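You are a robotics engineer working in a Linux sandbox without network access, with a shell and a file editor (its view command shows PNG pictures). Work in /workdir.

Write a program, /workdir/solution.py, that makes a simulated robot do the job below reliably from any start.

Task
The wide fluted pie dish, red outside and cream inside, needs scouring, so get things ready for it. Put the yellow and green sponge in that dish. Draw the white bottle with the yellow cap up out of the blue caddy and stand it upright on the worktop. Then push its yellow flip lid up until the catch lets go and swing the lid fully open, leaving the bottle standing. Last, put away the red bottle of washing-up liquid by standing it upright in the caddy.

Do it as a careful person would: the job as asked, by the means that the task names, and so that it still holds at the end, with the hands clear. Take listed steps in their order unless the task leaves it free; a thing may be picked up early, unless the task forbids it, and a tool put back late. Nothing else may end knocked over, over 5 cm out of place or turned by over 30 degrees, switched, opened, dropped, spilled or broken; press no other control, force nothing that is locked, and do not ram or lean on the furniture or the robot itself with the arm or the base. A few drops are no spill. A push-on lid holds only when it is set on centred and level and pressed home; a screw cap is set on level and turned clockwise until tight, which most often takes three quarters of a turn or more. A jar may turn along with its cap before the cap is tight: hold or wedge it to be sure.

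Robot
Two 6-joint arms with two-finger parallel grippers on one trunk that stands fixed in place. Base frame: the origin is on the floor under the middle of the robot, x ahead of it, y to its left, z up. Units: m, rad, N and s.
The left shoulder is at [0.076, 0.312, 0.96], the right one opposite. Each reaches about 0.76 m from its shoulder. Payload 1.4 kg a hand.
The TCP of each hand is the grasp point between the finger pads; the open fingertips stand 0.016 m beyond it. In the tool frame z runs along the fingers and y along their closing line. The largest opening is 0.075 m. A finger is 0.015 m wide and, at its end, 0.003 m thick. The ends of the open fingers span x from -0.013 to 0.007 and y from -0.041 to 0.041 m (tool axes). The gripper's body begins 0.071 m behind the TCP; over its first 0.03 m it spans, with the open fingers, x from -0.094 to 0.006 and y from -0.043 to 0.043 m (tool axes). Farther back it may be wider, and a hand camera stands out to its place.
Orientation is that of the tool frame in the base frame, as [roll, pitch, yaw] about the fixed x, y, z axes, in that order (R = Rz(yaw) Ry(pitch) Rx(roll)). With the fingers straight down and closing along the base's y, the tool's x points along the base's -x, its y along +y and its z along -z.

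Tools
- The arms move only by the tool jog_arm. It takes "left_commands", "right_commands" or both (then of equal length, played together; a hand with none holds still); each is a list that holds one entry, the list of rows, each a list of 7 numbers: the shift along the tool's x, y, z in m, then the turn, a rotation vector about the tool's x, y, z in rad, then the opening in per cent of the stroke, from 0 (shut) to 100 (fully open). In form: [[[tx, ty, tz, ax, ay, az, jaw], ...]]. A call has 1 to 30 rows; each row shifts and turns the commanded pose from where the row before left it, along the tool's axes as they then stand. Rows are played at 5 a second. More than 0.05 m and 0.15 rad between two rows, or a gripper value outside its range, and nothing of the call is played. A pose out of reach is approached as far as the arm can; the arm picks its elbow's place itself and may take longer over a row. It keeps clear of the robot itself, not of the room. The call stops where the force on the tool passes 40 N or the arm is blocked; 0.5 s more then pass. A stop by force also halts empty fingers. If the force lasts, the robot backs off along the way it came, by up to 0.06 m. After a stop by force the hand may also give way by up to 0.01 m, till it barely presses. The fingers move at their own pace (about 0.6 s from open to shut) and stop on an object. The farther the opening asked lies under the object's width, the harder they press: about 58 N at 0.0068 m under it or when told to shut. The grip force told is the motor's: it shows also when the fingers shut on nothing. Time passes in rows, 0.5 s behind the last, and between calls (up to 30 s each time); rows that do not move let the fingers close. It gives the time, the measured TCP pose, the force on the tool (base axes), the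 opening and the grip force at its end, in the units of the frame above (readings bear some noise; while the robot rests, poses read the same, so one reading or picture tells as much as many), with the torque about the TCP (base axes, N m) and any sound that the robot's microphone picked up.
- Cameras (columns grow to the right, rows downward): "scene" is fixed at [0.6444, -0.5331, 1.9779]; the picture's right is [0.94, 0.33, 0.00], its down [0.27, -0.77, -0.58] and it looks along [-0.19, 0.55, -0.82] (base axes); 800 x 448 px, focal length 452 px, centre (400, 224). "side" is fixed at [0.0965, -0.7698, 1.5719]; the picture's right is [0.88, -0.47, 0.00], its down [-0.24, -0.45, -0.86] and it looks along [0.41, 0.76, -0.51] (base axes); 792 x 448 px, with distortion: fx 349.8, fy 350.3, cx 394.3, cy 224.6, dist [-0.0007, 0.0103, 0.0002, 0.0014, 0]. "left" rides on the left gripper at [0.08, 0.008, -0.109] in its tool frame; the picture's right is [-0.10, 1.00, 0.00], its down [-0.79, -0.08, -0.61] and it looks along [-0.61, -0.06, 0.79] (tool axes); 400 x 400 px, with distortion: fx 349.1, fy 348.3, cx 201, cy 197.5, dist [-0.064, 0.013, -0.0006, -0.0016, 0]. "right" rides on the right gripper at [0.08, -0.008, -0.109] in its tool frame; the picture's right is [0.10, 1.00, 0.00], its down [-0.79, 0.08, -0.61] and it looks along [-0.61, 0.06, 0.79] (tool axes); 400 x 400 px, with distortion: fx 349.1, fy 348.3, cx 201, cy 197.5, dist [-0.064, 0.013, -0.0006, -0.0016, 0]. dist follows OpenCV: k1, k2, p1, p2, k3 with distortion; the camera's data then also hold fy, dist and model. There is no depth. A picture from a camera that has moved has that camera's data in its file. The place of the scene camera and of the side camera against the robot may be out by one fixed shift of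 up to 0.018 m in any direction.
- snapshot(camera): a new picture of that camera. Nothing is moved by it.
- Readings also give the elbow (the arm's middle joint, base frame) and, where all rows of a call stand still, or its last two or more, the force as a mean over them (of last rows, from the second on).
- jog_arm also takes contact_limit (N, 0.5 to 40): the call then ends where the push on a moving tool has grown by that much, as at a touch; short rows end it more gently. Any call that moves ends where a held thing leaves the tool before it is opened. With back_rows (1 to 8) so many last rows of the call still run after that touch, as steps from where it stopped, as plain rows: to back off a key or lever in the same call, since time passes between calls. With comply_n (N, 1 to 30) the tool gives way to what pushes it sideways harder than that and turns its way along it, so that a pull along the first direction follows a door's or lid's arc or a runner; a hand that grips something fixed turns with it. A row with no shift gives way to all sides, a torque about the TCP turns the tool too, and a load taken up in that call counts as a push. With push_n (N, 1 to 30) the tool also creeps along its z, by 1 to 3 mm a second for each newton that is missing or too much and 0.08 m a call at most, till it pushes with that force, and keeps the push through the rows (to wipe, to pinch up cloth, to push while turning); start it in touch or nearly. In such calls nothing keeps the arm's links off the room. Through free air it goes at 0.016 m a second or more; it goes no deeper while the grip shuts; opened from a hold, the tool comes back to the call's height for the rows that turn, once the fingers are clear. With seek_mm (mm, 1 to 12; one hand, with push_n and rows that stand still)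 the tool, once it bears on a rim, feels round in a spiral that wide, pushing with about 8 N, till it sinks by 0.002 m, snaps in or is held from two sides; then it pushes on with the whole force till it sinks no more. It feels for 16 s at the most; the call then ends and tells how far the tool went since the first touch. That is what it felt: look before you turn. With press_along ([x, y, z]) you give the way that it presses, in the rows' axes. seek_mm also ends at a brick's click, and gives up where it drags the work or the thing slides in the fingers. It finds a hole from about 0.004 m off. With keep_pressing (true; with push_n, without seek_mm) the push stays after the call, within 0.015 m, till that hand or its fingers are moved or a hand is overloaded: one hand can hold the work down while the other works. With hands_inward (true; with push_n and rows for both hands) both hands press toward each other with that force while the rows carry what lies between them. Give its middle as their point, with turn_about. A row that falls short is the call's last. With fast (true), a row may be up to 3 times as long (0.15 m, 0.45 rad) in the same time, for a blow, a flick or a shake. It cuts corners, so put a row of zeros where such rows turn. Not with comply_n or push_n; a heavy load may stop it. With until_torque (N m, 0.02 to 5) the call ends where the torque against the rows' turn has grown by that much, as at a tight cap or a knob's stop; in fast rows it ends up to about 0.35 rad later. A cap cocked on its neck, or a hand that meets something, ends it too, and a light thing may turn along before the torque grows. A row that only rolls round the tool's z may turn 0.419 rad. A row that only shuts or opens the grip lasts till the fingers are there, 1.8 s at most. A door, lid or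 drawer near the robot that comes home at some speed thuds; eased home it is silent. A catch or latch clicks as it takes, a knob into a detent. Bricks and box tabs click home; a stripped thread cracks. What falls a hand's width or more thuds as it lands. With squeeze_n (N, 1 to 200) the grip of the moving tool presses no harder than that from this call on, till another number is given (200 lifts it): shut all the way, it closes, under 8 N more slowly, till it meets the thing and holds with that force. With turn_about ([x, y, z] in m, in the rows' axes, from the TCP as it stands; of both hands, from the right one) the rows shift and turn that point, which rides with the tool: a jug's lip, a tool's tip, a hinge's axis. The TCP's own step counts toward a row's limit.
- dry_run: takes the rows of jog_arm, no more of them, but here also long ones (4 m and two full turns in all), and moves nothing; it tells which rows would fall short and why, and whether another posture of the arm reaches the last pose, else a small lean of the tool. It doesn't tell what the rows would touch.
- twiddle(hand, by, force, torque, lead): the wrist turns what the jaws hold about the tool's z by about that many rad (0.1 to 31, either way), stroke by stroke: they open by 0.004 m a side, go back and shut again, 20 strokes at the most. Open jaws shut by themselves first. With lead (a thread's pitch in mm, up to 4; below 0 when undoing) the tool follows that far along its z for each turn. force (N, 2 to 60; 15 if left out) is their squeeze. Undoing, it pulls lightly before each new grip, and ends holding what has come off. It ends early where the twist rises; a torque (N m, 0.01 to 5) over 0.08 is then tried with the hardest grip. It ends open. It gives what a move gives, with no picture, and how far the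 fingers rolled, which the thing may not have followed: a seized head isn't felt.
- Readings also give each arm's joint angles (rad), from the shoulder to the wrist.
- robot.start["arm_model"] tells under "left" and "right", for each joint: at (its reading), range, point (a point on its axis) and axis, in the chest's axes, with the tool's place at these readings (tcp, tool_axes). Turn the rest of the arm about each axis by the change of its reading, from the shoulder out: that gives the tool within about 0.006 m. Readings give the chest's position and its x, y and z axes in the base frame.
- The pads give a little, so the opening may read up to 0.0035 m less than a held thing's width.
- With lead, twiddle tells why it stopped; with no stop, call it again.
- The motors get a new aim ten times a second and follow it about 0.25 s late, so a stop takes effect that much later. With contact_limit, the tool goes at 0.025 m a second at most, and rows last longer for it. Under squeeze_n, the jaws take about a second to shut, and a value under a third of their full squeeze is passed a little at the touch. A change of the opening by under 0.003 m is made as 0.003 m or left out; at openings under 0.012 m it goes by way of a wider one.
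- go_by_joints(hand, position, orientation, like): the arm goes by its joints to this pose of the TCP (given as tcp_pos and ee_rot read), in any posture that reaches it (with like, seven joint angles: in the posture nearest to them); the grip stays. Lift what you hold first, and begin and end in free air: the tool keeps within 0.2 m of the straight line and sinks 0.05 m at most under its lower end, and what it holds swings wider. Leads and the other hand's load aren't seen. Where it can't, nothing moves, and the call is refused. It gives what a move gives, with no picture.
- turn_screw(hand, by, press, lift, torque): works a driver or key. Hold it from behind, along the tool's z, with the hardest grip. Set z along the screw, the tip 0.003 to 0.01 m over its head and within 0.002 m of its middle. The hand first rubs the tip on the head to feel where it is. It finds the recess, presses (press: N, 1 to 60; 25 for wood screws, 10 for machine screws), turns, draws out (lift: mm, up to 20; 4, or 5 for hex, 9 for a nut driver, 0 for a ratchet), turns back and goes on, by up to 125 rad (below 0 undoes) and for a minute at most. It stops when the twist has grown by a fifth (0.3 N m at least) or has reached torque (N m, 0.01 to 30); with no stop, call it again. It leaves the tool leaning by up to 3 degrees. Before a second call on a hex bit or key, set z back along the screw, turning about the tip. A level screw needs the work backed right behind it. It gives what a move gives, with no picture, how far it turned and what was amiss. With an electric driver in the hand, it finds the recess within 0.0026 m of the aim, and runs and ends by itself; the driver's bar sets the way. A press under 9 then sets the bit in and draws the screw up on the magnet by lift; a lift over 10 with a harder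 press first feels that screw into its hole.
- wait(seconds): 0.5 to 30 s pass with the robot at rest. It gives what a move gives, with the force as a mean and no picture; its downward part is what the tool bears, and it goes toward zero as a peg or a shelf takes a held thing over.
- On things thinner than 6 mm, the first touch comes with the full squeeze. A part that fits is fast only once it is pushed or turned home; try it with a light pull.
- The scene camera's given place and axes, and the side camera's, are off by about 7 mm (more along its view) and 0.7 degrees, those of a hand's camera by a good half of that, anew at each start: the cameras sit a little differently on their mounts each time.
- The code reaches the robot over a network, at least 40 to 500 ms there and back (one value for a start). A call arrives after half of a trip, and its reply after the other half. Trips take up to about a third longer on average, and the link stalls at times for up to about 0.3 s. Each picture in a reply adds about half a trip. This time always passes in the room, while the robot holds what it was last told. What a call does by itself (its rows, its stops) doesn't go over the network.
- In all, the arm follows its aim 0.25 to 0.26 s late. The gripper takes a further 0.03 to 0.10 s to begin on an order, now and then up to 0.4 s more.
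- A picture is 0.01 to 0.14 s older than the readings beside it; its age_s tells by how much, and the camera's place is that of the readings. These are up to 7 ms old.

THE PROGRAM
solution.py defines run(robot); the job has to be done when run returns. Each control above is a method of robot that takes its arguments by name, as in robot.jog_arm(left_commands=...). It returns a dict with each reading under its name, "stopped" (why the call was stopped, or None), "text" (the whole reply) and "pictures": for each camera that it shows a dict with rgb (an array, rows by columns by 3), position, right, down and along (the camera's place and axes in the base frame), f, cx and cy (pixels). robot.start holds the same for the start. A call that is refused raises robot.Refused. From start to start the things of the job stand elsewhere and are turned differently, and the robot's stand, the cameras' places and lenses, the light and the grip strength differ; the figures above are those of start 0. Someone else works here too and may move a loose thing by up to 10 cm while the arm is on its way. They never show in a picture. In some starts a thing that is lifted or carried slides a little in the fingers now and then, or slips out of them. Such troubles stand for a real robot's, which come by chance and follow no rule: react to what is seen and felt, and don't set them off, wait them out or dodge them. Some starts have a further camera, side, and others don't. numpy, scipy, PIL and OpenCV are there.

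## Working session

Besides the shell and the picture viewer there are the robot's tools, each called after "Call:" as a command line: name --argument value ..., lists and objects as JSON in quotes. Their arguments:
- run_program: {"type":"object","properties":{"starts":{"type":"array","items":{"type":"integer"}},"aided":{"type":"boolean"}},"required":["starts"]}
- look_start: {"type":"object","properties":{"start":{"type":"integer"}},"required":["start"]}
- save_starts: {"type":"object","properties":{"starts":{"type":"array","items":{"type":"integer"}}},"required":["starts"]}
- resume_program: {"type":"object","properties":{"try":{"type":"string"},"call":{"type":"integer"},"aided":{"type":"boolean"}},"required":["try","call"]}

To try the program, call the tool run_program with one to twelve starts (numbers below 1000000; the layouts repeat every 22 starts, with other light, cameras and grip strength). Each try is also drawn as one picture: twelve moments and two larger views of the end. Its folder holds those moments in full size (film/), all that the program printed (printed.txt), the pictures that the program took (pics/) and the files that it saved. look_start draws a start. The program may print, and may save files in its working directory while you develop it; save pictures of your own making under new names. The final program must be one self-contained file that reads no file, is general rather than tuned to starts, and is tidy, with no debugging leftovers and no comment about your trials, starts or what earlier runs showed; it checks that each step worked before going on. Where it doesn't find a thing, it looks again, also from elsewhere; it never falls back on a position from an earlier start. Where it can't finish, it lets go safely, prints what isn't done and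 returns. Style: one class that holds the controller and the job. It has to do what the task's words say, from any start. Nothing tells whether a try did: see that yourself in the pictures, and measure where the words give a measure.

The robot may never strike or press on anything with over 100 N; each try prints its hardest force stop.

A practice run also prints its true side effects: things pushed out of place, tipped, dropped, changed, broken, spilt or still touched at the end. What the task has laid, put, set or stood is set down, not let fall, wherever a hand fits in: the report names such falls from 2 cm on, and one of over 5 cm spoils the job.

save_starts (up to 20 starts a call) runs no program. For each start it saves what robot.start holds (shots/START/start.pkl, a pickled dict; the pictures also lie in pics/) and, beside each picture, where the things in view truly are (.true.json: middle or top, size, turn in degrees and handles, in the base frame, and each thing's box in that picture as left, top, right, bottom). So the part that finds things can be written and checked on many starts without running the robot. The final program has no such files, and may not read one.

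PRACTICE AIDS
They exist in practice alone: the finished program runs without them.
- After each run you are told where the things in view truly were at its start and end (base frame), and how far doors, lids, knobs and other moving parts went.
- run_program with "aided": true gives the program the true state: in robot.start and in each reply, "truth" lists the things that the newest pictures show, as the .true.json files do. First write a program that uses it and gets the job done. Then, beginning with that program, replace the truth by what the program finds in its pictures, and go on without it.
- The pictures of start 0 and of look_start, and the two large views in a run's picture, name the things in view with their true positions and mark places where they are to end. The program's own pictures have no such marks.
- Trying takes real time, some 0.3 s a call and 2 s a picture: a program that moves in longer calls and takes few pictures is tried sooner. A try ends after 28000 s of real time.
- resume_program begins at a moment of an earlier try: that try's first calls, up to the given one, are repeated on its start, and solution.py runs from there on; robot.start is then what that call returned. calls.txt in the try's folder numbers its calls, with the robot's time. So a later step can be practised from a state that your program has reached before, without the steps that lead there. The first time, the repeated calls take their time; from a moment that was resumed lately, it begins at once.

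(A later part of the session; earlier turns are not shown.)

```bash
cd /workdir && cat src/a_geom.py src/b_shapes.py src/c_vision.py
```

```text
"""Gets things ready for scouring the pie dish.

The sponge goes into the dish, the white bottle comes out of the caddy and has its flip lid opened, and the red bottle
goes into the caddy. Things are found by fitting their silhouettes to the pictures: roughly with the fixed cameras,
then closely with the camera of the hand that is to take them. Units are m, rad and N.
"""
from types import SimpleNamespace

import cv2
import numpy as np
from scipy.spatial.transform import Rotation

UP = np.array([0.0, 0.0, 1.0])
DEG = np.pi / 180
TOP = 0.923             # height of the worktop
EDGE = 0.36             # x of the worktop's front edge


# ---------------------------------------------------------------- geometry

def unit(vector):
    return vector / np.linalg.norm(vector, axis=-1, keepdims=True)


def turn(vector):
    """Rotation matrix (or a stack of them) of a rotation vector."""
    return Rotation.from_rotvec(vector).as_matrix()


def turn_between(a, b):
    """Rotation vector, in a's own axes, that leads from pose a to pose b."""
    return Rotation.from_matrix(a[:3, :3].T @ b[:3, :3]).as_rotvec()


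def level(heading):
    """Horizontal unit vector with this heading."""
    return np.stack([np.cos(heading), np.sin(heading), np.zeros_like(heading)], -1)


def wrap(angle, period=2 * np.pi):
    return (angle + period / 2) % period - period / 2


def mesh(*axes):
    """Every combination of the given values, one to a row."""
    return np.stack(np.meshgrid(*axes, indexing='ij'), -1).reshape(-1, len(axes))


def frame(position, axes):
    """Pose (or stack of poses) as a 4 x 4 matrix."""
    position = np.asarray(position, float)
    pose = np.zeros(np.broadcast_shapes(position.shape[:-1], axes.shape[:-2]) + (4, 4))
    pose[..., :3, :3], pose[..., :3, 3], pose[..., 3, 3] = axes, position, 1
    return pose


def frame_of(state):
    """Pose of a thing from its state: [x, y, z of its foot, yaw, lean about x, lean about y]."""
    return frame(state[..., :3], turn(state[..., [4, 5, 3]] * [1, 1, 0]) @ turn(state[..., 3:4] * UP))


def state_of(pose):
    """State of a thing that stands upright at this pose."""
    yaw = np.arctan2(pose[..., 1, :1], pose[..., 0, :1])
    return np.concatenate([pose[..., :3, 3], yaw, 0 * yaw, 0 * yaw], -1)


def carried(pose, points):
    """Points given in a pose's frame, in the base frame."""
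    return points @ np.swapaxes(pose[..., :3, :3], -1, -2) + pose[..., None, :3, 3]


def placed(state, points):
    return carried(frame_of(state), points)


def shifted(pose, shift):
    return frame(pose[..., :3, 3] + shift, pose[..., :3, :3])


def distance(a, b):
    """How far two states or points lie apart on the worktop."""
    return np.linalg.norm((a - b)[..., :2], axis=-1)


def straight(start, end, count):
    """Evenly spaced poses on the way from one pose to another, without the first."""
    part = np.arange(1, count + 1)[:, None] / count
    return frame(start[:3, 3] + part * (end - start)[:3, 3], start[:3, :3] @ turn(part * turn_between(start, end)))


def minimise(cost, bounds, random, rounds=10, size=150):
    """Parameters within the bounds that make the cost least, by differential evolution."""
    low, high = np.array(bounds, float).T
    trials = np.vstack([(low + high) / 2, random.uniform(low, high, (5 * size, len(low)))])
    costs = cost(trials)
    for done in range(rounds):
        keep = np.argsort(costs)[:20]
        base, plus, minus = trials[keep][random.integers(20, size=(3, size))]
        noise = random.normal(size=base.shape) * (high - low) * 0.06 * (1 - done / rounds)
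        new = np.clip(base + (0.6 * (plus - minus) + noise) * (random.random(base.shape) < 0.7), low, high)
        trials, costs = np.vstack([trials[keep], new]), np.r_[costs[keep], cost(new)]
    return trials[costs.argmin()], costs.min()


# ---------------------------------------------------------------- the things

def ring(a, b, z, power=2.0, count=32):
    """Points of a level superellipse with half-axes a and b."""
    angle = np.linspace(0, 2 * np.pi, count, endpoint=False)
    circle = level(angle)
    return np.sign(circle) * abs(circle) ** (2 / power) * [a, b, 0] + z * UP


def rounded(a, b, radius, z):
    """Points of a level rectangle with half-sides a and b and rounded corners."""
    points = ring(radius, radius, z, count=24) @ turn(UP * np.pi / 24)
    return points + np.sign(points) * [a - radius, b - radius, 0]


def piece(colour_name, *rings):
    """A convex piece of one colour."""
    return colour_name, np.vstack(rings)


SPONGE = [piece('sponge', rounded(0.048, 0.0325, 0.004, 0.0), rounded(0.048, 0.0325, 0.004, 0.032))]
DISH = [piece('pale', ring(0.124, 0.124, 0.045))]
CADDY = [piece('blue', rounded(0.165, 0.115, 0.025, 0.0), rounded(0.18, 0.13, 0.035, 0.115)),
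         piece('blue', mesh([-0.065, 0.065], [-0.004, 0.004], [0.115, 0.21]))]
WHITE_BODY = [piece('pale', ring(0.018, 0.018, 0.184), ring(0.0172, 0.0172, 0.191)),
              piece('pale', ring(0.027, 0.019, 0.17, 2.2), ring(0.018, 0.018, 0.184)),
              piece('pale', ring(0.04, 0.023, 0.135, 2.4), ring(0.039, 0.023, 0.148, 2.4),
                    ring(0.0355, 0.0222, 0.157, 2.3), ring(0.027, 0.019, 0.17, 2.2)),
              piece('pale', ring(0.04, 0.023, 0.0, 2.4), ring(0.04, 0.023, 0.135, 2.4))]
RED_BOTTLE = [piece('red', ring(0.039, 0.025, 0.1, 2.4), ring(0.039, 0.025, 0.128, 2.4),
                    ring(0.0355, 0.0235, 0.14, 2.4), ring(0.0255, 0.019, 0.16, 2.2)),
              piece('red', ring(0.0255, 0.019, 0.16, 2.2), ring(0.016, 0.014, 0.18)),
              piece('red', ring(0.016, 0.014, 0.18), ring(0.012, 0.012, 0.196)),
              piece('pale', ring(0.015, 0.015, 0.196), ring(0.015, 0.015, 0.211)),
              piece('pale', ring(0.009, 0.009, 0.211), ring(0.009, 0.009, 0.223), ring(0.007, 0.007, 0.225)),
              piece('red', ring(0.034, 0.023, 0.07, 2.4), ring(0.039, 0.025, 0.1, 2.4)),
              piece('red', ring(0.036, 0.022, 0.0, 2.4), ring(0.039, 0.025, 0.006, 2.4),
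                    ring(0.039, 0.025, 0.04, 2.4), ring(0.034, 0.023, 0.07, 2.4))]

HINGE = np.array([0.0, 0.02, 0.207])        # the white bottle's y leads from the lid's tab to its hinge
LID_ANGLES = np.arange(0, 151, 10) * DEG


def on_lid(angle, points):
    """Where points of the shut flip lid come to lie when it is open by this angle."""
    return (points - HINGE) @ turn([-angle, 0, 0]).T + HINGE


def lid_arc(angle):
    """Point under the lid at which a fingertip swings it at this angle, and the pitch of the fingers there."""
    radius = np.interp(angle, [10 * DEG, 60 * DEG], [0.033, 0.027])
    return on_lid(angle, HINGE + [0, -radius, 0.003]), np.interp(angle, [10 * DEG, 120 * DEG], [10 * DEG, 25 * DEG])


def white_bottle(angle):
    """The white bottle with its lid open by this angle."""
    lid = np.vstack([ring(0.0195, 0.0195, 0.205), ring(0.0195, 0.0195, 0.2135), ring(0.018, 0.018, 0.2148)])
    return [piece('yellow', ring(0.0195, 0.0195, 0.191), ring(0.0195, 0.0195, 0.205)),
            piece('yellow', on_lid(angle, lid))] + WHITE_BODY


# shape, band, yaws: its silhouette, the width of the strip along it that is searched, and the yaws to try
# blocks: what it takes up, as [half length, half width, corner radius, height, wall or 0 if solid]
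# height, spot, width, squeeze: where it is gripped, with which spot of the tool, how wide it is there and how hard
# grips: bounds of the hand's pitch and tilt on it, and of how far off its middle it may be taken
# weight, middle, hull: its weight, the height at which that acts, and points on its outside
THINGS = {
    'white bottle': SimpleNamespace(
        shape=white_bottle(0), band=0.005, yaws=np.array([0]),
        blocks=[[0.04, 0.023, 0.018, 0.16, 0], [0.028, 0.022, 0.021, 0.215, 0]],
        height=0.203, spot=(-0.007, 0, -0.002), grips=[(-5 * DEG, 15 * DEG), (0, 0), (0, 0)], width=0.039, squeeze=200,
        weight=6.5, middle=0.095, hull=np.vstack([ring(0.04, 0.023, z, 2.4, 8) for z in (0, 0.07, 0.14)])),
    'red bottle': SimpleNamespace(
        shape=RED_BOTTLE, band=0.005, yaws=np.arange(0, 180, 30),
        blocks=[[0.039, 0.025, 0.02, 0.15, 0], [0.025, 0.019, 0.018, 0.175, 0], [0.015, 0.015, 0.015, 0.226, 0]],
        height=0.203, spot=(-0.007, 0, -0.002), grips=[(-8 * DEG, 15 * DEG), (0, 0), (0, 0)], width=0.03, squeeze=200,
        weight=5.0, middle=0.085, hull=np.vstack([ring(0.039, 0.025, z, 2.4, 8) for z in (0, 0.065, 0.13)])),
    'caddy': SimpleNamespace(
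        shape=CADDY, band=0.012, yaws=np.array([0, -15, 15]), height=0.115,
        blocks=[[0.176, 0.126, 0.03, 0.118, 0.01], [0.17, 0.005, 0.002, 0.14, 0], [0.125, 0.005, 0.002, 0.18, 0],
                [0.085, 0.005, 0.002, 0.212, 0]]),
    'dish': SimpleNamespace(
        shape=DISH, band=0.008, yaws=np.array([0]), height=0.045, blocks=[[0.118, 0.118, 0.118, 0.046, 0.018]]),
    'sponge': SimpleNamespace(
        shape=SPONGE, band=0.007, yaws=np.arange(0, 180, 20), blocks=[[0.048, 0.033, 0.004, 0.032, 0]],
        height=0.02, spot=(0, 0, 0), grips=[(35 * DEG, 110 * DEG), (-18 * DEG, 18 * DEG), (-0.025, 0.025)], width=0.042, squeeze=10,
        weight=0.0, middle=0.016, hull=mesh([-0.048, 0, 0.048], [-0.032, 0.032], [0.0]))}

# Where things are set down: the floor's height, how high a thing has to be lifted to get in or out, and the bounds of
# its place (x and y in the site's frame), of how far it may lean, and of how far short of that place it may hover.
SITES = {
    'worktop': SimpleNamespace(floor=0.0, lift=0.045, bounds=[(EDGE + 0.08, 0.6), (-0.5, 0.3), (0, 0), (0, 0)]),
    'dish': SimpleNamespace(floor=0.008, lift=0.07, bounds=[(-0.035, 0.035), (-0.035, 0.035), (0, 30 * DEG), (0, 0.07)]),
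    'caddy': SimpleNamespace(floor=0.004, lift=0.15, bounds=[(-0.12, 0.12), (-0.066, -0.06), (0, 10 * DEG), (0, 0)])}
HEADINGS = (-120 * DEG, 120 * DEG)

# Bounds of the left hand's height and pitch on the white bottle, and of the right hand's slant to the lid.
LID_CHOICES = [(0.11, 0.13), (0, 14 * DEG), (0, 22 * DEG)]


# ---------------------------------------------------------------- pictures

def make_view(picture):
    """A picture with its camera; axes holds the camera's right, down and along as rows, and glint is the width in
    pixels up to which a gap in a colour is taken for a highlight."""
    rgb = cv2.GaussianBlur(np.asarray(picture['rgb'], np.float32), (0, 0), 0.7)
    pixels = rgb[::4, ::4].reshape(-1, 3) + 1
    grey = pixels[(pixels.min(1) > 0.65 * pixels.max(1)) & (pixels.max(1) < 245)]
    rgb /= np.median(np.vstack([grey / grey.mean(1, keepdims=True), np.ones((100, 3))]), 0)
    return SimpleNamespace(
        rgb=rgb, clear=np.ones(rgb.shape[:2], np.float32), colours={}, glint=1,
        position=np.array(picture['position'], float),
        axes=Rotation.from_matrix([picture['right'], picture['down'], picture['along']]).as_matrix(),
        focal=np.array([picture['f'], picture.get('fy', picture['f'])]), centre=np.array([picture['cx'], picture['cy']]),
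        dist=np.array(picture.get('dist', np.zeros(5)), float))


def project(view, points):
    local = (points - view.position) @ view.axes.T
    xy = np.clip(local[..., :2] / np.maximum(local[..., 2:], 0.005), -2.5, 2.5)
    x, y = xy[..., 0], xy[..., 1]
    r2 = x * x + y * y
    k1, k2, p1, p2, k3 = view.dist
    gain = 1 + r2 * (k1 + r2 * (k2 + r2 * k3))
    bent = np.stack([x * gain + 2 * p1 * x * y + p2 * (r2 + 2 * x * x),
                     y * gain + 2 * p2 * x * y + p1 * (r2 + 2 * y * y)], -1)
    return bent * view.focal + view.centre


def hide(view, points):
    """Mark the part of the picture behind a convex body as telling nothing."""
    cv2.fillConvexPoly(view.clear, cv2.convexHull(np.round(project(view, points)).astype(np.int32)), 0)


def sample(image, pixels):
    """Image values at fractional pixels; zero outside the picture."""
    flat = pixels.reshape(-1, 2).astype(np.float32)
    count = len(flat)
    flat = np.pad(flat, ((0, 1024 - count % 1024), (0, 0)))
    values = cv2.remap(image, flat.reshape(-1, 1024, 2), None, cv2.INTER_LINEAR, borderValue=0)
    return values.ravel()[:count].reshape(pixels.shape[:-1])


def colour(view, name):
    """How strongly each pixel shows the colour, and whether it counts as that colour."""
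    if name not in view.colours:
        r, g, b = np.moveaxis(view.rgb, 2, 0)
        if name == 'sponge':
            (yellow, is_yellow), (green, is_green) = colour(view, 'yellow'), colour(view, 'green')
            strength, member = np.maximum(yellow, 2 * green), is_yellow + is_green > 0
        elif name == 'blue':
            strength = b - r
            member = (strength > 0.33 * b + 6) & (b - g > 0.17 * b + 2)
        elif name == 'red':
            strength = r - np.maximum(g, b)
            member = strength > 0.45 * r + 8
        elif name == 'yellow':
            strength = np.minimum(r, g) - b
            member = (strength > 0.26 * r + 8) & (g > 0.66 * r)
        elif name == 'green':
            strength = g - (r + b) / 2
            member = (g - r > 0.1 * g + 3) & (g - b > 0.12 * g + 3)
        elif name == 'pale':
            strength = view.rgb.min(2)
            member = (strength > 100) & (strength > 0.6 * view.rgb.max(2))
        else:
            strength = -60 * np.log(g + 10)
            member = g < 0.8 * cv2.dilate(g, np.ones((15, 15), np.uint8))
        images = strength, member.astype(np.float32)
        if name in ('yellow', 'red', 'blue'):
            kernel = cv2.getStructuringElement(cv2.MORPH_ELLIPSE, (view.glint, view.glint))
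            images = [cv2.morphologyEx(image, cv2.MORPH_CLOSE, kernel) for image in images]
        view.colours[name] = images
    return view.colours[name]


def outline(view, shape, state, count=90):
    """Points on a shape's silhouette (in its own frame), their outward normals in the picture and their colours."""
    pose = frame_of(state)
    pixels = [project(view, carried(pose, points)) for _, points in shape]
    hulls = [cv2.convexHull(p.astype(np.float32), returnPoints=False)[:, 0] for p in pixels]
    sides = [np.roll(p[hull], -1, 0) - p[hull] for p, hull in zip(pixels, hulls)]
    lengths = [np.linalg.norm(side, axis=1) + 1e-9 for side in sides]
    normals = [np.c_[side[:, 1], -side[:, 0]] / length[:, None] for side, length in zip(sides, lengths)]
    spacing = np.clip(np.linalg.norm([length.sum() for length in lengths]) / count, 1.5, 400 / count)
    found = []
    for i, (name, points) in enumerate(shape):
        ends = np.cumsum(lengths[i])
        along = np.arange(0, ends[-1], spacing)
        side = np.searchsorted(ends, along, 'right')
        part = (1 - (ends[side] - along) / lengths[i][side])[:, None]
        spots = points[hulls[i][side]] * (1 - part) + points[np.roll(hulls[i], -1)[side]] * part
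        border = project(view, carried(pose, spots))
        keep = np.ones(len(spots), bool)
        for j, (other, _) in enumerate(shape):
            if j != i:
                beyond = border + (1 + view.glint / 2 if other == name else 1.5) * normals[i][side]
                gap = ((beyond[:, None] - pixels[j][hulls[j]]) * normals[j]).sum(2).max(1)
                keep &= gap > (0 if other == name or j > i else -3)
        found.append((spots[keep], normals[i][side][keep], np.full(keep.sum(), name, object)))
    return [np.concatenate(column) for column in zip(*found)]


def shares(names, pale):
    """How much each point of an outline counts: each colour alike, but pale less, as walls and shade mimic its edges."""
    weights = np.array([(pale if name == 'pale' else 1) / max((names == name).sum(), 10) for name in names])
    return weights / weights.sum()


def search(view, shape, states, shifts, band):
    """Among the states, each moved by each shift, the one that best has the shape's colours just inside its
    silhouette and not just outside. Gives its score and that state."""
    blur = 0.5 * band * view.focal[0] / np.linalg.norm(placed(states[len(states) // 2], shape[0][1]).mean(0) - view.position)
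    images = {name: cv2.GaussianBlur(colour(view, name)[1] * view.clear, (0, 0), np.clip(blur, 0.5, 10))
              for name, _ in shape}
    best = 0.0, states[0]
    for state in states:
        spots, normals, names = outline(view, shape, state, 44)
        points, outward = placed(state, spots), band * normals @ view.axes[:2]
        score = np.zeros(len(shifts))
        for name in set(names):
            mine = names == name
            inside = sample(images[name], project(view, (points - outward)[mine] + shifts[:, None]))
            outside = sample(images[name], project(view, (points + outward)[mine] + shifts[:, None]))
            score += (inside - outside) @ shares(names, 0.25)[mine]
        if score.max() > best[0]:
            best = score.max(), state + np.r_[shifts[score.argmax()], 0, 0, 0]
    return best


def edges(view, name, pixels, normals, reach):
    """How far along each normal the colour ends; NaN where it does not within reach."""
    strength, member = colour(view, name)
    steps = np.arange(-reach - 3, reach + 3.1, 0.5)
    line = pixels[:, None] + steps[:, None] * normals[:, None]
    values, within, clear = sample(strength, line), sample(member, line), sample(view.clear, line)
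    fall = np.maximum(values[:, 4:-8] - values[:, 8:-4], 0)
    wanted = (within[:, :-12] + within[:, 2:-10] > 0.8) & (within[:, 12:] < 0.6)
    if name == 'pale':
        values = np.array([sample(channel, line) for channel in cv2.split(view.rgb)])
        fall = np.linalg.norm(values[..., 4:-8] - values[..., 8:-4], axis=0)
        wanted = (fall > 8) & (fall >= np.roll(fall, 1, 1)) & (fall >= np.roll(fall, -1, 1))
    steps = steps[6:-6]
    merit = fall * wanted * (clear[:, 12:] > 0.9) * np.exp(-0.5 * (steps / reach) ** 2)
    weight = fall ** 2 * (abs(steps - steps[merit.argmax(1)][:, None]) < 1.6) + 1e-9
    return np.where(merit.max(1) > 2, (weight * steps).sum(1) / weight.sum(1), np.nan)


def fit(view, shape, state, prior, spread, reaches=(10, 7, 5, 3, 3, 3)):
    """Pull the shape's silhouette onto its colours' edges. Gives the state, and which share of its first colour's
    edges was found."""
    spread, support = np.maximum(spread, 1e-6), 0.0
    for reach in reaches:
        spots, normals, names = outline(view, shape, state)
        pixels, *moved = project(view, placed(state + 1e-5 * np.eye(7, 6, -1), spots))
        misses = np.full(len(spots), np.nan)
        for name in set(names):
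            mine = names == name
            misses[mine] = edges(view, name, pixels[mine], normals[mine], reach)
        seen = sample(view.clear, pixels) > 0.9
        good = seen & np.isfinite(misses)
        rows, misses = ((np.array(moved) - pixels) * normals).sum(2).T[good] / 1e-5, misses[good]
        main = names == shape[0][0]
        support = (abs(misses[main[good]]) < 2).sum() / max((seen & main).sum(), min(0.4 * main.sum(), 20), 1)
        share, change = 0.25 * good.sum() * shares(names[good], 0.8), np.zeros(6)
        for scale in (0.7 * reach, 0.45 * reach, 0.3 * reach):
            weight = share / (1 + ((misses - rows @ change) / scale) ** 2) ** 2
            change = np.linalg.solve(rows.T @ (rows * weight[:, None]) + np.diag(spread ** -2),
                                     rows.T @ (weight * misses) + (prior - state) / spread ** 2)
        state = state + change
    return state, support


def contrast(view, shape, state):
    """How well the picture's edges, of whatever colour, run along the shape's silhouette."""
    spots, normals, _ = outline(view, shape, state)
    pixels = project(view, placed(state, spots))
    steps = [sample(channel, pixels + 2 * normals) - sample(channel, pixels - 2 * normals) for channel in cv2.split(view.rgb)]
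    return np.average(np.sqrt(np.linalg.norm(steps, axis=0)), weights=sample(view.clear, pixels) + 1e-6)


def find(view, thing, shape, known=None, heights=(0.0,)):
    """State of a thing that stands near a known state, or anywhere on the worktop; None if the picture doesn't show it."""
    if known is None:
        steps = np.arange(-0.08, 0.08, 0.008)
        states = mesh(np.arange(EDGE + 0.06, 0.9, 0.16), np.arange(-0.64, 0.6, 0.16), [TOP], (thing.yaws - 90) * DEG, [0], [0])
    else:
        steps = np.arange(-0.12, 0.121, 0.006)
        states = known + np.outer(thing.yaws * DEG, np.eye(6)[3])
    score, state = search(view, shape, states, mesh(steps, steps, heights), thing.band)
    spread = [0.02, 0.02, np.ptp(heights) / 4, 0.3 if len(thing.yaws) > 1 else 0, 0, 0]
    state, support = fit(view, shape, state, state, spread, (4, 3, 3))
    return state if score > 0.25 and support > 0.35 else None


def raised(shape, height):
    """The shape with its origin moved up to this height."""
    return [(name, points - height * UP) for name, points in shape]


def locate(view, shapes, height, guess, yaws, reach):
    """State of a thing that a hand's camera sees from close by, within reach of a guess, and in any of these shapes;
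    and how well it fits.

    The hand's readings are some degrees off, so the thing seems to lean: here, about its point at the given height."""
    shapes = [raised(shape, height) for shape in shapes]
    guess = guess + np.r_[height * UP, 0, 0, 0]
    ray = unit(guess[:3] - view.position)
    view.glint = 1 + 2 * round(0.005 * view.focal[0] / np.linalg.norm(guess[:3] - view.position))
    across = unit(np.cross(ray, view.axes[0]))
    steps = np.arange(-reach, reach + 1e-6, 0.004)
    shifts = mesh(steps, steps, np.linspace(-reach, reach, 5)) @ np.array([across, np.cross(ray, across), ray])
    states = guess + np.outer(yaws * DEG, np.eye(6)[3])
    _, state, shape = max(((*search(view, shape, states, shifts, 0.005), shape) for shape in shapes), key=lambda found: found[0])
    prior, spread = np.r_[guess[:3], state[3:]], [reach / 2] * 3 + [0.3 if len(yaws) > 1 else 0.1, 0.06, 0.06]
    state, _ = fit(view, shape, state, prior, spread)
    leans = np.outer(np.arange(-9, 9.1, 0.5) * DEG, np.r_[0, 0, 0, 0, unit(ray[:2])])
    state = max(np.r_[state[:4], 0, 0] + leans, key=lambda state: contrast(view, shape, state))
    state, support = fit(view, shape, state, prior, spread, (4, 3, 3))
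    return np.r_[state[:3] - height * UP, guess[3] + wrap(state[3] - guess[3], np.pi), state[4:]], support


def lid_angle(view, state):
    """How far the flip lid is open on the white bottle, for the state that locate has given."""
    height, steps = THINGS['white bottle'].height, np.arange(-0.006, 0.0061, 0.002)
    states, shifts = state[None] + np.r_[height * UP, 0, 0, 0], mesh(steps, steps, steps)
    return max(LID_ANGLES, key=lambda angle: search(view, raised(white_bottle(angle)[:2], height), states, shifts, 0.002)[0])
```

```bash
cd /workdir && cat src/d_arm.py src/e_room.py src/f_grips.py src/z2_look.py
```

```text
# ---------------------------------------------------------------- the arms

BASE = {'left': np.array([0.06, 0.3, 0.96]), 'right': np.array([0.06, -0.3, 0.96])}
OTHER = {'left': 'right', 'right': 'left'}
SHOULDER, UPPER, FORE, WRIST = 0.02, 0.264, np.hypot(0.245, 0.06), 0.074
CRANK = np.arctan2(0.06, 0.245)
WRIST_TO_TCP = np.array([0.044, 0.0, 0.166])
LOWEST = np.array([-2.0, -1.536, CRANK + 0.1, -1.536, -1.536, -2.06])
HIGHEST = np.array([2.0, 2.06, 3.05, 1.536, 1.536, 2.06])
STIFFNESS = np.array([80.0, 80.0, 80.0, 10.0, 10.0, 10.0])        # N m / rad
FRICTION = np.array([0.008, 0.014, 0.012, 0.007, 0.008, 0.006])   # rad that a moving joint trails its aim
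STROKE = 0.075
HEAVY = 3.9             # a load that bends the wrist so far that jog_arm, unlike go_by_joints, takes the arm for blocked

# Corners of one open finger's tip, of that whole finger and of the palm, in the tool frame.
FINGERTIP = np.array([[0.0058, 0.0463, -0.014], [0.0055, 0.0428, 0.002], [0.005, 0.0402, 0.016],
                      [0.0042, 0.0378, 0.016], [-0.0065, 0.0376, 0.016], [-0.02, 0.0376, 0.001]])
FINGER = np.vstack([FINGERTIP, [[0.007, 0.066, -0.056], [0.007, 0.0376, -0.056], [-0.065, 0.0376, -0.04],
                                [-0.065, 0.06, -0.056]]])
PALM = mesh([-0.1, 0.007], [-0.07, 0.07], [-0.056, -0.06])
NAIL = (-0.0015, 0.0, 0.016)        # the end of the shut fingers
MIRROR = np.array([1, -1, 1])


def pointing(heading, pitch, roll=0.0):
    """Tool axes with the fingers along a heading and pitched down; at zero roll they close level, camera below."""
    heading, pitch, roll = np.broadcast_arrays(heading, pitch, roll)
    angles = np.stack([heading, pitch + np.pi / 2, roll], -1)
    return Rotation.from_euler('ZYZ', angles.reshape(-1, 3)).as_matrix().reshape(heading.shape + (3, 3))


def reaching(point, axes, spot):
    """The pose with these axes that puts a spot of the tool on a point."""
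    return frame(point - axes @ np.asarray(spot, float), axes)


def backed(pose, way):
    """The pose drawn back along the fingers."""
    return shifted(pose, -way * pose[..., :3, 2])


def facing(hand, out=0.22, height=0.22, pitch=30 * DEG, heading=0.0):
    """A pose in front of the worktop, facing it; by default the one in which the hand is parked."""
    return frame(BASE[hand] + out * level(heading) + height * UP, pointing(heading, pitch))


def forward(hand, joints):
    """The tool's pose, and a point on each joint's axis with its direction."""
    swing, lift, elbow, bend, side, roll = np.moveaxis(joints[..., None], -2, 0)
    out = level(swing[..., 0])
    across = np.cross(UP, out)
    shoulder = BASE[hand] + SHOULDER * out
    middle = shoulder + UPPER * (np.sin(lift) * out + np.cos(lift) * UP)
    slope = lift + elbow - CRANK
    cuff = middle + FORE * (np.sin(slope) * out + np.cos(slope) * UP)
    ahead = np.sin(lift + elbow + bend) * out + np.cos(lift + elbow + bend) * UP
    wrist = cuff + WRIST * ahead
    under = np.cross(across, ahead)
    z = np.cos(side) * ahead + np.sin(side) * across
    x = np.cos(roll) * under + np.sin(roll) * np.cross(z, under)
    axes = np.stack([x, np.cross(z, x), z], -1)
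    return (frame(wrist + axes @ WRIST_TO_TCP, axes),
            np.stack([BASE[hand] + 0 * out, shoulder, middle, cuff, wrist, wrist], -2),
            np.stack([UP + 0 * out, across, across, across, -under, z], -2))


def inverse(hand, pose):
    """Joint angles for a pose. Out of reach, the elbow comes out beyond its range, the more the farther."""
    x, z = pose[..., :3, 0], pose[..., :3, 2]
    wrist = pose[..., :3, 3] - pose[..., :3, :3] @ WRIST_TO_TCP - BASE[hand]
    swing = np.arctan2(wrist[..., 1], wrist[..., 0])
    out = level(swing)
    side = np.arcsin(np.clip((z * np.cross(UP, out)).sum(-1), -1, 1))
    pitch = np.arctan2(-z[..., 2], (z * out).sum(-1))
    under = -np.sin(pitch)[..., None] * out - np.cos(pitch)[..., None] * UP
    roll = np.arctan2((x * np.cross(z, under)).sum(-1), (x * under).sum(-1))
    far = (wrist * out).sum(-1) - SHOULDER - WRIST * np.cos(pitch)
    high = wrist[..., 2] + WRIST * np.sin(pitch)
    span = np.hypot(far, high)
    lift = np.arctan2(far, high) - np.arccos(np.clip((span ** 2 + UPPER ** 2 - FORE ** 2) / (2 * span * UPPER), -1, 1))
    elbow = CRANK + np.arccos(np.clip((span ** 2 - UPPER ** 2 - FORE ** 2) / (2 * UPPER * FORE), -1, 1))
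    bend = pitch + np.pi / 2 - lift - elbow
    return np.stack([swing, lift, elbow - 5 * np.maximum(span - UPPER - FORE, 0), bend, side, roll], -1)


def slack(joints):
    """How far the joints are from the nearest end of their ranges."""
    return np.minimum(joints - LOWEST, HIGHEST - joints).min(-1)


def yielding(hand, joints, force, spot=(0.0, 0.0, 0.0)):
    """How far each soft joint gives under a force that acts at a spot of the tool."""
    pose, points, axes = forward(hand, joints)
    lever = carried(pose, np.array([spot], float)) - points
    return (axes * np.cross(lever, np.asarray(force, float)[..., None, :])).sum(-1) / STIFFNESS


def rows_through(poses):
    """Rows for jog_arm that lead from each pose to the next: one each, or more where one would be too long."""
    for start, end in zip(poses, poses[1:]):
        way = max(np.linalg.norm((end - start)[:3, 3]) / 0.049, np.linalg.norm(turn_between(start, end)) / 0.148)
        for pose in straight(start, end, int(way) + 1):
            yield [*(pose - start)[:3, 3] @ start[:3, :3], *turn_between(start, pose)]
            start = pose


def corners_of(postures):
    """The few postures of a path between which the joints can move evenly, and not too far at a time."""
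    first = 0
    for last in range(1, len(postures)):
        chord, ways = postures[last] - postures[first], np.array(postures[first:last]) - postures[first]
        aside = ways - np.outer(ways @ chord, chord) / (chord @ chord + 1e-9)
        if abs(aside).max() > 0.015 or abs(chord).max() > 0.4:
            first = last - 1
            yield postures[first]
    yield postures[-1]


# ---------------------------------------------------------------- room to move

# Balls [x, y, z, radius] in the tool frame; a finger's are given for shut jaws.
FINGER_BALLS = np.array([[-0.001, 0.001, 0.010, 0.006], [-0.007, 0.002, -0.004, 0.011], [-0.005, 0.005, -0.024, 0.012],
                         [-0.03, 0.005, -0.024, 0.012], [-0.008, 0.013, -0.045, 0.015], [-0.05, 0.013, -0.045, 0.015]])
HAND_BALLS = np.vstack([mesh([-0.012, -0.05, -0.085], [-0.027, 0, 0.027], [-0.078], [0.02]),
                        mesh([-0.044], [0], [-0.11, -0.14, -0.17], [0.036]),
                        mesh([0, 0.025, 0.05], [0], [-0.123], [0.012]), [[0.081, 0, -0.118, 0.022]]])

# A block is a state with [half length, half width, corner radius, height over the worktop, wall or 0 if solid].
FURNITURE = [(np.array([EDGE + 1, 0, 0, 0]), [1, 2, 0.001, 0, 0]), (np.zeros(4), [0.05, 0.05, 0.05, 1, 0])]


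def arm_balls(hand, joints, opening):
    """Centres and radii of balls that cover the fingers, then the hand and the forearm."""
    pose, points, _ = forward(hand, joints)
    finger = FINGER_BALLS + [0, opening / 2, 0, 0]
    balls = np.vstack([finger, finger * [*MIRROR, 1], HAND_BALLS])
    part = np.linspace(0, 1, 6)[:, None]
    forearm = points[..., 2:3, :] * (1 - part) + points[..., 3:4, :] * part
    return np.concatenate([carried(pose, balls[:, :3]), forearm], -2), np.r_[balls[:, 3], np.full(len(part), 0.045)]


def room(centres, radii, blocks):
    """Least distance from the balls to the blocks; below zero inside one."""
    xs, ys, zs = np.ascontiguousarray(np.moveaxis(centres - TOP * UP, -1, 0), np.float32)
    least = np.ones(xs.shape, np.float32)
    for state, (length, width, corner, height, wall) in blocks:
        x, y, yaw = (state[..., i, None].astype(np.float32) for i in (0, 1, 3))
        u = abs((xs - x) * np.cos(yaw) + (ys - y) * np.sin(yaw)) - (length - corner)
        v = abs((ys - y) * np.cos(yaw) - (xs - x) * np.sin(yaw)) - (width - corner)
        beside = corner_distance(u, v) - corner
        least = np.minimum(least, corner_distance(abs(beside) - wall / 2 if wall else beside, zs - height))
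    return (least - radii).min(-1)


def corner_distance(u, v):
    """Signed distance from the quadrant in which u and v are both negative."""
    return np.sqrt(np.maximum(u, 0) ** 2 + np.maximum(v, 0) ** 2) + np.minimum(np.maximum(u, v), 0)


def apart(first, second):
    """Least distance between two sets of balls."""
    (a, a_radii), (b, b_radii) = [(centres.astype(np.float32), radii.astype(np.float32)) for centres, radii in (first, second)]
    squares = (a * a).sum(-1)[..., :, None] + (b * b).sum(-1)[..., None, :] - 2 * a @ np.swapaxes(b, -1, -2)
    return (np.sqrt(np.maximum(squares, 0)) - a_radii[:, None] - b_radii).min((-1, -2))


def crowding(margin):
    """Cost of a margin: 1 for none, falling off quickly with room to spare."""
    return np.exp(-np.maximum(margin, 0) / 0.012) + np.maximum(-margin, 0) / 0.003


# ---------------------------------------------------------------- grips; all of these take stacks of choices as well

def grip_on(name, state, choice):
    """The tool's pose on a thing, for a choice of [heading, pitch, tilt, way off its middle]."""
    (heading, pitch, tilt, off), thing = choice.T, THINGS[name]
    if name == 'sponge':
        heading = heading - wrap(heading - state[..., 3], np.pi)
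    point = state[..., :3] + (thing.height + 0.02 * abs(tilt))[..., None] * UP - off[..., None] * level(heading)
    return reaching(point, turn(tilt[..., None] * level(heading)) @ pointing(heading, pitch), thing.spot)


def held_as(name, state, choice):
    """The tool's pose in the frame of the thing it holds; the pads take out the tilt as they shut."""
    return np.linalg.inv(frame_of(state)) @ grip_on(name, state, choice * [1, 1, 0, 1])


def landing(name, site, origin, grip, choice):
    """A held thing's poses over a site and on it, for a choice of [x, y, lean, way short, the hand's heading]."""
    x, y, lean, short, heading = choice.T
    yaw = origin[..., 3]
    foot = origin[..., :3] + x[..., None] * level(yaw) + y[..., None] * level(yaw + np.pi / 2) + SITES[site].floor * UP
    upright = turn((heading - np.arctan2(-grip[..., 0, 1], grip[..., 1, 1]))[..., None] * UP)
    leaning = frame(foot + 0.045 * np.sin(lean)[..., None] * UP, turn(lean[..., None] * level(heading - np.pi / 2)) @ upright)
    hover = shifted(leaning, SITES[site].lift * UP - short[..., None] * level(heading))
    return hover, leaning if name == 'sponge' else frame(foot, upright)


def holding(state, choice):
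    """The left hand's pose on the white bottle's body, for a choice within LID_CHOICES."""
    height, pitch, _ = choice.T
    return frame_of(state) @ reaching(height[..., None] * UP, pointing(0.0, pitch), (0, 0, 0.008))


def lid_dislike(choice):
    """A steep left hand, or a right one with little slant, lets the left hand hide the cap from the right camera."""
    _, pitch, slant = choice.T
    return (pitch / (15 * DEG)) ** 2 + (slant / (14 * DEG) - 1) ** 2


def touching(state, choice, point, pitch=0.0):
    """The right hand's pose, flat on its side, with the end of its shut fingers at a point of the white bottle."""
    return frame_of(state) @ reaching(np.array(point), pointing(np.pi / 2 + choice.T[2], pitch, np.pi / 2), NAIL)


    # ---- looking

    def picture(self, camera):
        return self.robot.snapshot(camera=camera)['pictures'][camera]

    def calibrate(self, hand, picture):
        """Find how the hand's camera sits on its mount from where it shows the open fingertips. Tells if that worked."""
        pose, view = self.pose(hand), make_view(picture)
        view.position, view.axes = (view.position - pose[:3, 3]) @ pose[:3, :3], view.axes @ pose[:3, :3]
        tips, steps = [piece('dark', FINGERTIP), piece('dark', FINGERTIP * MIRROR)], np.arange(-0.009, 0.0091, 0.0015)
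        _, state = search(view, tips, np.zeros((1, 6)), mesh(steps, steps, steps) @ view.axes, 0.0015)
        state, support = fit(view, tips, state, np.zeros(6), [0.006] * 3 + [0.008] * 3)
        if support > 0.5:
            self.arms[hand].mount = state
        return support > 0.5

    def hand_view(self, hand):
        view, pose = make_view(self.picture(hand)), self.pose(hand)
        mend = pose @ np.linalg.inv(pose @ frame_of(self.arms[hand].mount))
        view.position, view.axes = carried(mend, view.position[None])[0], view.axes @ mend[:3, :3].T
        for other in BASE:
            finger, shift = FINGER + [0, (self.gap(other) - STROKE) / 2, 0], self.shift(hand) - self.shift(other)
            for part in (finger, finger * MIRROR, PALM):
                points = carried(self.pose(other), part) + shift[:3]
                if other == hand or ((points - view.position) @ view.axes[2]).min() > 0.01:
                    hide(view, points)
        view.clear = cv2.erode(view.clear, np.ones((5, 5), np.uint8))
        return view

    def shift(self, hand):
        """What to add to a state to have it in terms of one arm's readings."""
        return np.r_[self.arms[hand].offset, 0, 0, 0]

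    def known(self, hand, name):
        return self.things[name] + self.shift(hand)

    def site_of(self, name):
        """What a thing stands on."""
        x, y, _ = abs(carried(np.linalg.inv(frame_of(self.things['caddy'])), self.things[name][None, :3])[0])
        if x < 0.18 and y < 0.13:
            return 'caddy'
        return 'dish' if distance(self.things[name], self.things['dish']) < 0.12 else 'worktop'

    def shape(self, name):
        return white_bottle(self.lid) if name == 'white bottle' else THINGS[name].shape

    def survey(self, least=0.0):
        """Find the things with the scene camera. Gives the names of those that have moved by more than least."""
        view, moved = make_view(self.picture('scene')), set()
        disc = ring(1, 1, 0, count=12) @ view.axes
        for hand, arm in self.arms.items():
            for centre, radius in zip(*arm_balls(hand, self.joints(hand), self.gap(hand))):
                hide(view, centre - arm.offset + (radius + 0.008) * disc)
        held = {arm.holds: hand for hand, arm in self.arms.items()}
        for name, thing in THINGS.items():
            shape = self.shape(name)
            if name in held:
                state, off = self.follow(held[name], view)
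                if off > 0.4 * least:
                    moved.add(name)
            else:
                state = find(view, thing, shape, self.things[name]) if name in self.things else None
                if state is None and name in self.unsure:
                    state = find(view, thing, shape)
                if state is not None:
                    self.unsure.discard(name)
                    if name not in self.things or distance(state, self.things[name]) >= least:
                        self.things[name] = state
                        moved.add(name)
            if state is not None and name.endswith('bottle'):
                for _, points in shape:
                    hide(view, placed(state, points * [1.15, 1.15, 1.01]))
        return moved

    def follow(self, hand, view):
        """Keep track of the held thing. Gives its state, and how far off that the scene camera showed it.

        Only the red bottle shows well enough in the hand to correct the arm's offset by it."""
        arm, name = self.arms[hand], self.arms[hand].holds
        pose = self.pose(hand) @ np.linalg.inv(arm.grip)
        state = np.r_[state_of(pose)[:4], np.cross(UP, pose[:3, 2])[:2]] - self.shift(hand)
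        seen = find(view, THINGS[name], self.shape(name), state) if name == 'red bottle' else None
        off = 0.0 if seen is None or distance(seen, state) > 0.05 else distance(seen, state)
        if off:
            arm.offset, state = arm.offset + (state - seen)[:3], np.r_[seen[:3], state[3:]]
        self.things[name] = np.r_[state[:2], TOP, state[3], 0, 0]
        return state, off

    def look_for(self, name):
        """Search the worktop for a thing with the hands' cameras."""
        for hand, inward in (('right', 1), ('left', -1)):
            for heading in inward * np.array([25, 50, 0]) * DEG:
                self.travel(hand, facing(hand, 0.26, 0.16, 60 * DEG, heading))
                state = find(self.hand_view(hand), THINGS[name], self.shape(name), heights=np.linspace(-0.04, 0.04, 5))
                if state is not None:
                    self.things[name] = np.r_[(state[:3] - self.arms[hand].offset)[:2], TOP, state[3:]]
                    self.unsure.discard(name)
                    self.park(hand)
                    return
            self.park(hand)
        raise RuntimeError(f'the {name} is nowhere to be seen')

    def take_stock(self):
        """With the hands out of the way, find where everything is."""
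        self.survey()
        for name in sorted(self.unsure):
            self.look_for(name)
        for name in ('sponge', 'white bottle', 'red bottle'):
            self.things[name][2] = TOP + SITES[self.site_of(name)].floor
        if self.border is None:
            self.border = min(state[1] for state in self.things.values()) - 0.14
        for arm in self.arms.values():
            if arm.seen:
                name, state = arm.seen
                arm.offset, arm.seen = (state - self.things[name])[:3], None
            if self.usual_offset is not None:
                arm.offset = np.clip(arm.offset, self.usual_offset - 0.035, self.usual_offset + 0.035)

    def register(self):
        """Tie the scene camera to the arms by a look at a bottle from above, where nothing is in the way."""
        self.survey()
        hand, name = ('right', 'red bottle') if 'red bottle' in self.things else ('left', 'white bottle')
        if name in self.unsure:
            self.look_for(name)
        cap = self.things[name][:3] + THINGS[name].height * UP
        heading = np.arctan2(*(cap - BASE[hand])[[1, 0]])
        self.travel(hand, reaching(cap, pointing(heading, 45 * DEG), (-0.02, 0, 0.12)))
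        self.sight(hand, name, 0.08)
        self.park(hand)
        self.arms[OTHER[hand]].offset = self.usual_offset = self.arms[hand].offset * [1, 1, 0]

    def sight(self, hand, name, reach, height=None):
        """Look at a thing with a hand's camera and set that arm's offset by it. Gives by how much that changed."""
        arm, thing, guess, view = self.arms[hand], THINGS[name], self.known(hand, name), self.hand_view(hand)
        any_lid = name == 'white bottle' and self.lid_pushes > 0
        shapes = [white_bottle(angle) for angle in LID_ANGLES] if any_lid else [thing.shape]
        yaws = thing.yaws if name == 'sponge' and reach > 0.03 else np.array([0])
        state, support = locate(view, shapes, thing.height, guess, yaws, reach)
        if support < 0.3 or np.linalg.norm((state - guess)[:3]) > 1.5 * reach + 0.01:
            self.unsure.add(name)
            arm.seen = None
            raise RuntimeError(f'the {hand} camera does not show the {name} where it should be')
        if any_lid:
            self.lid = lid_angle(view, state)
        lean = np.r_[state[4:], 0]
        state[:3] += np.cross(lean, UP) * ((height or thing.height) - thing.height)
        arm.offset, arm.lean, arm.seen = arm.offset + (state - guess)[:3], lean, (name, state)
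        self.things[name][3] = state[3]
        return np.linalg.norm((state - guess)[:3])
```

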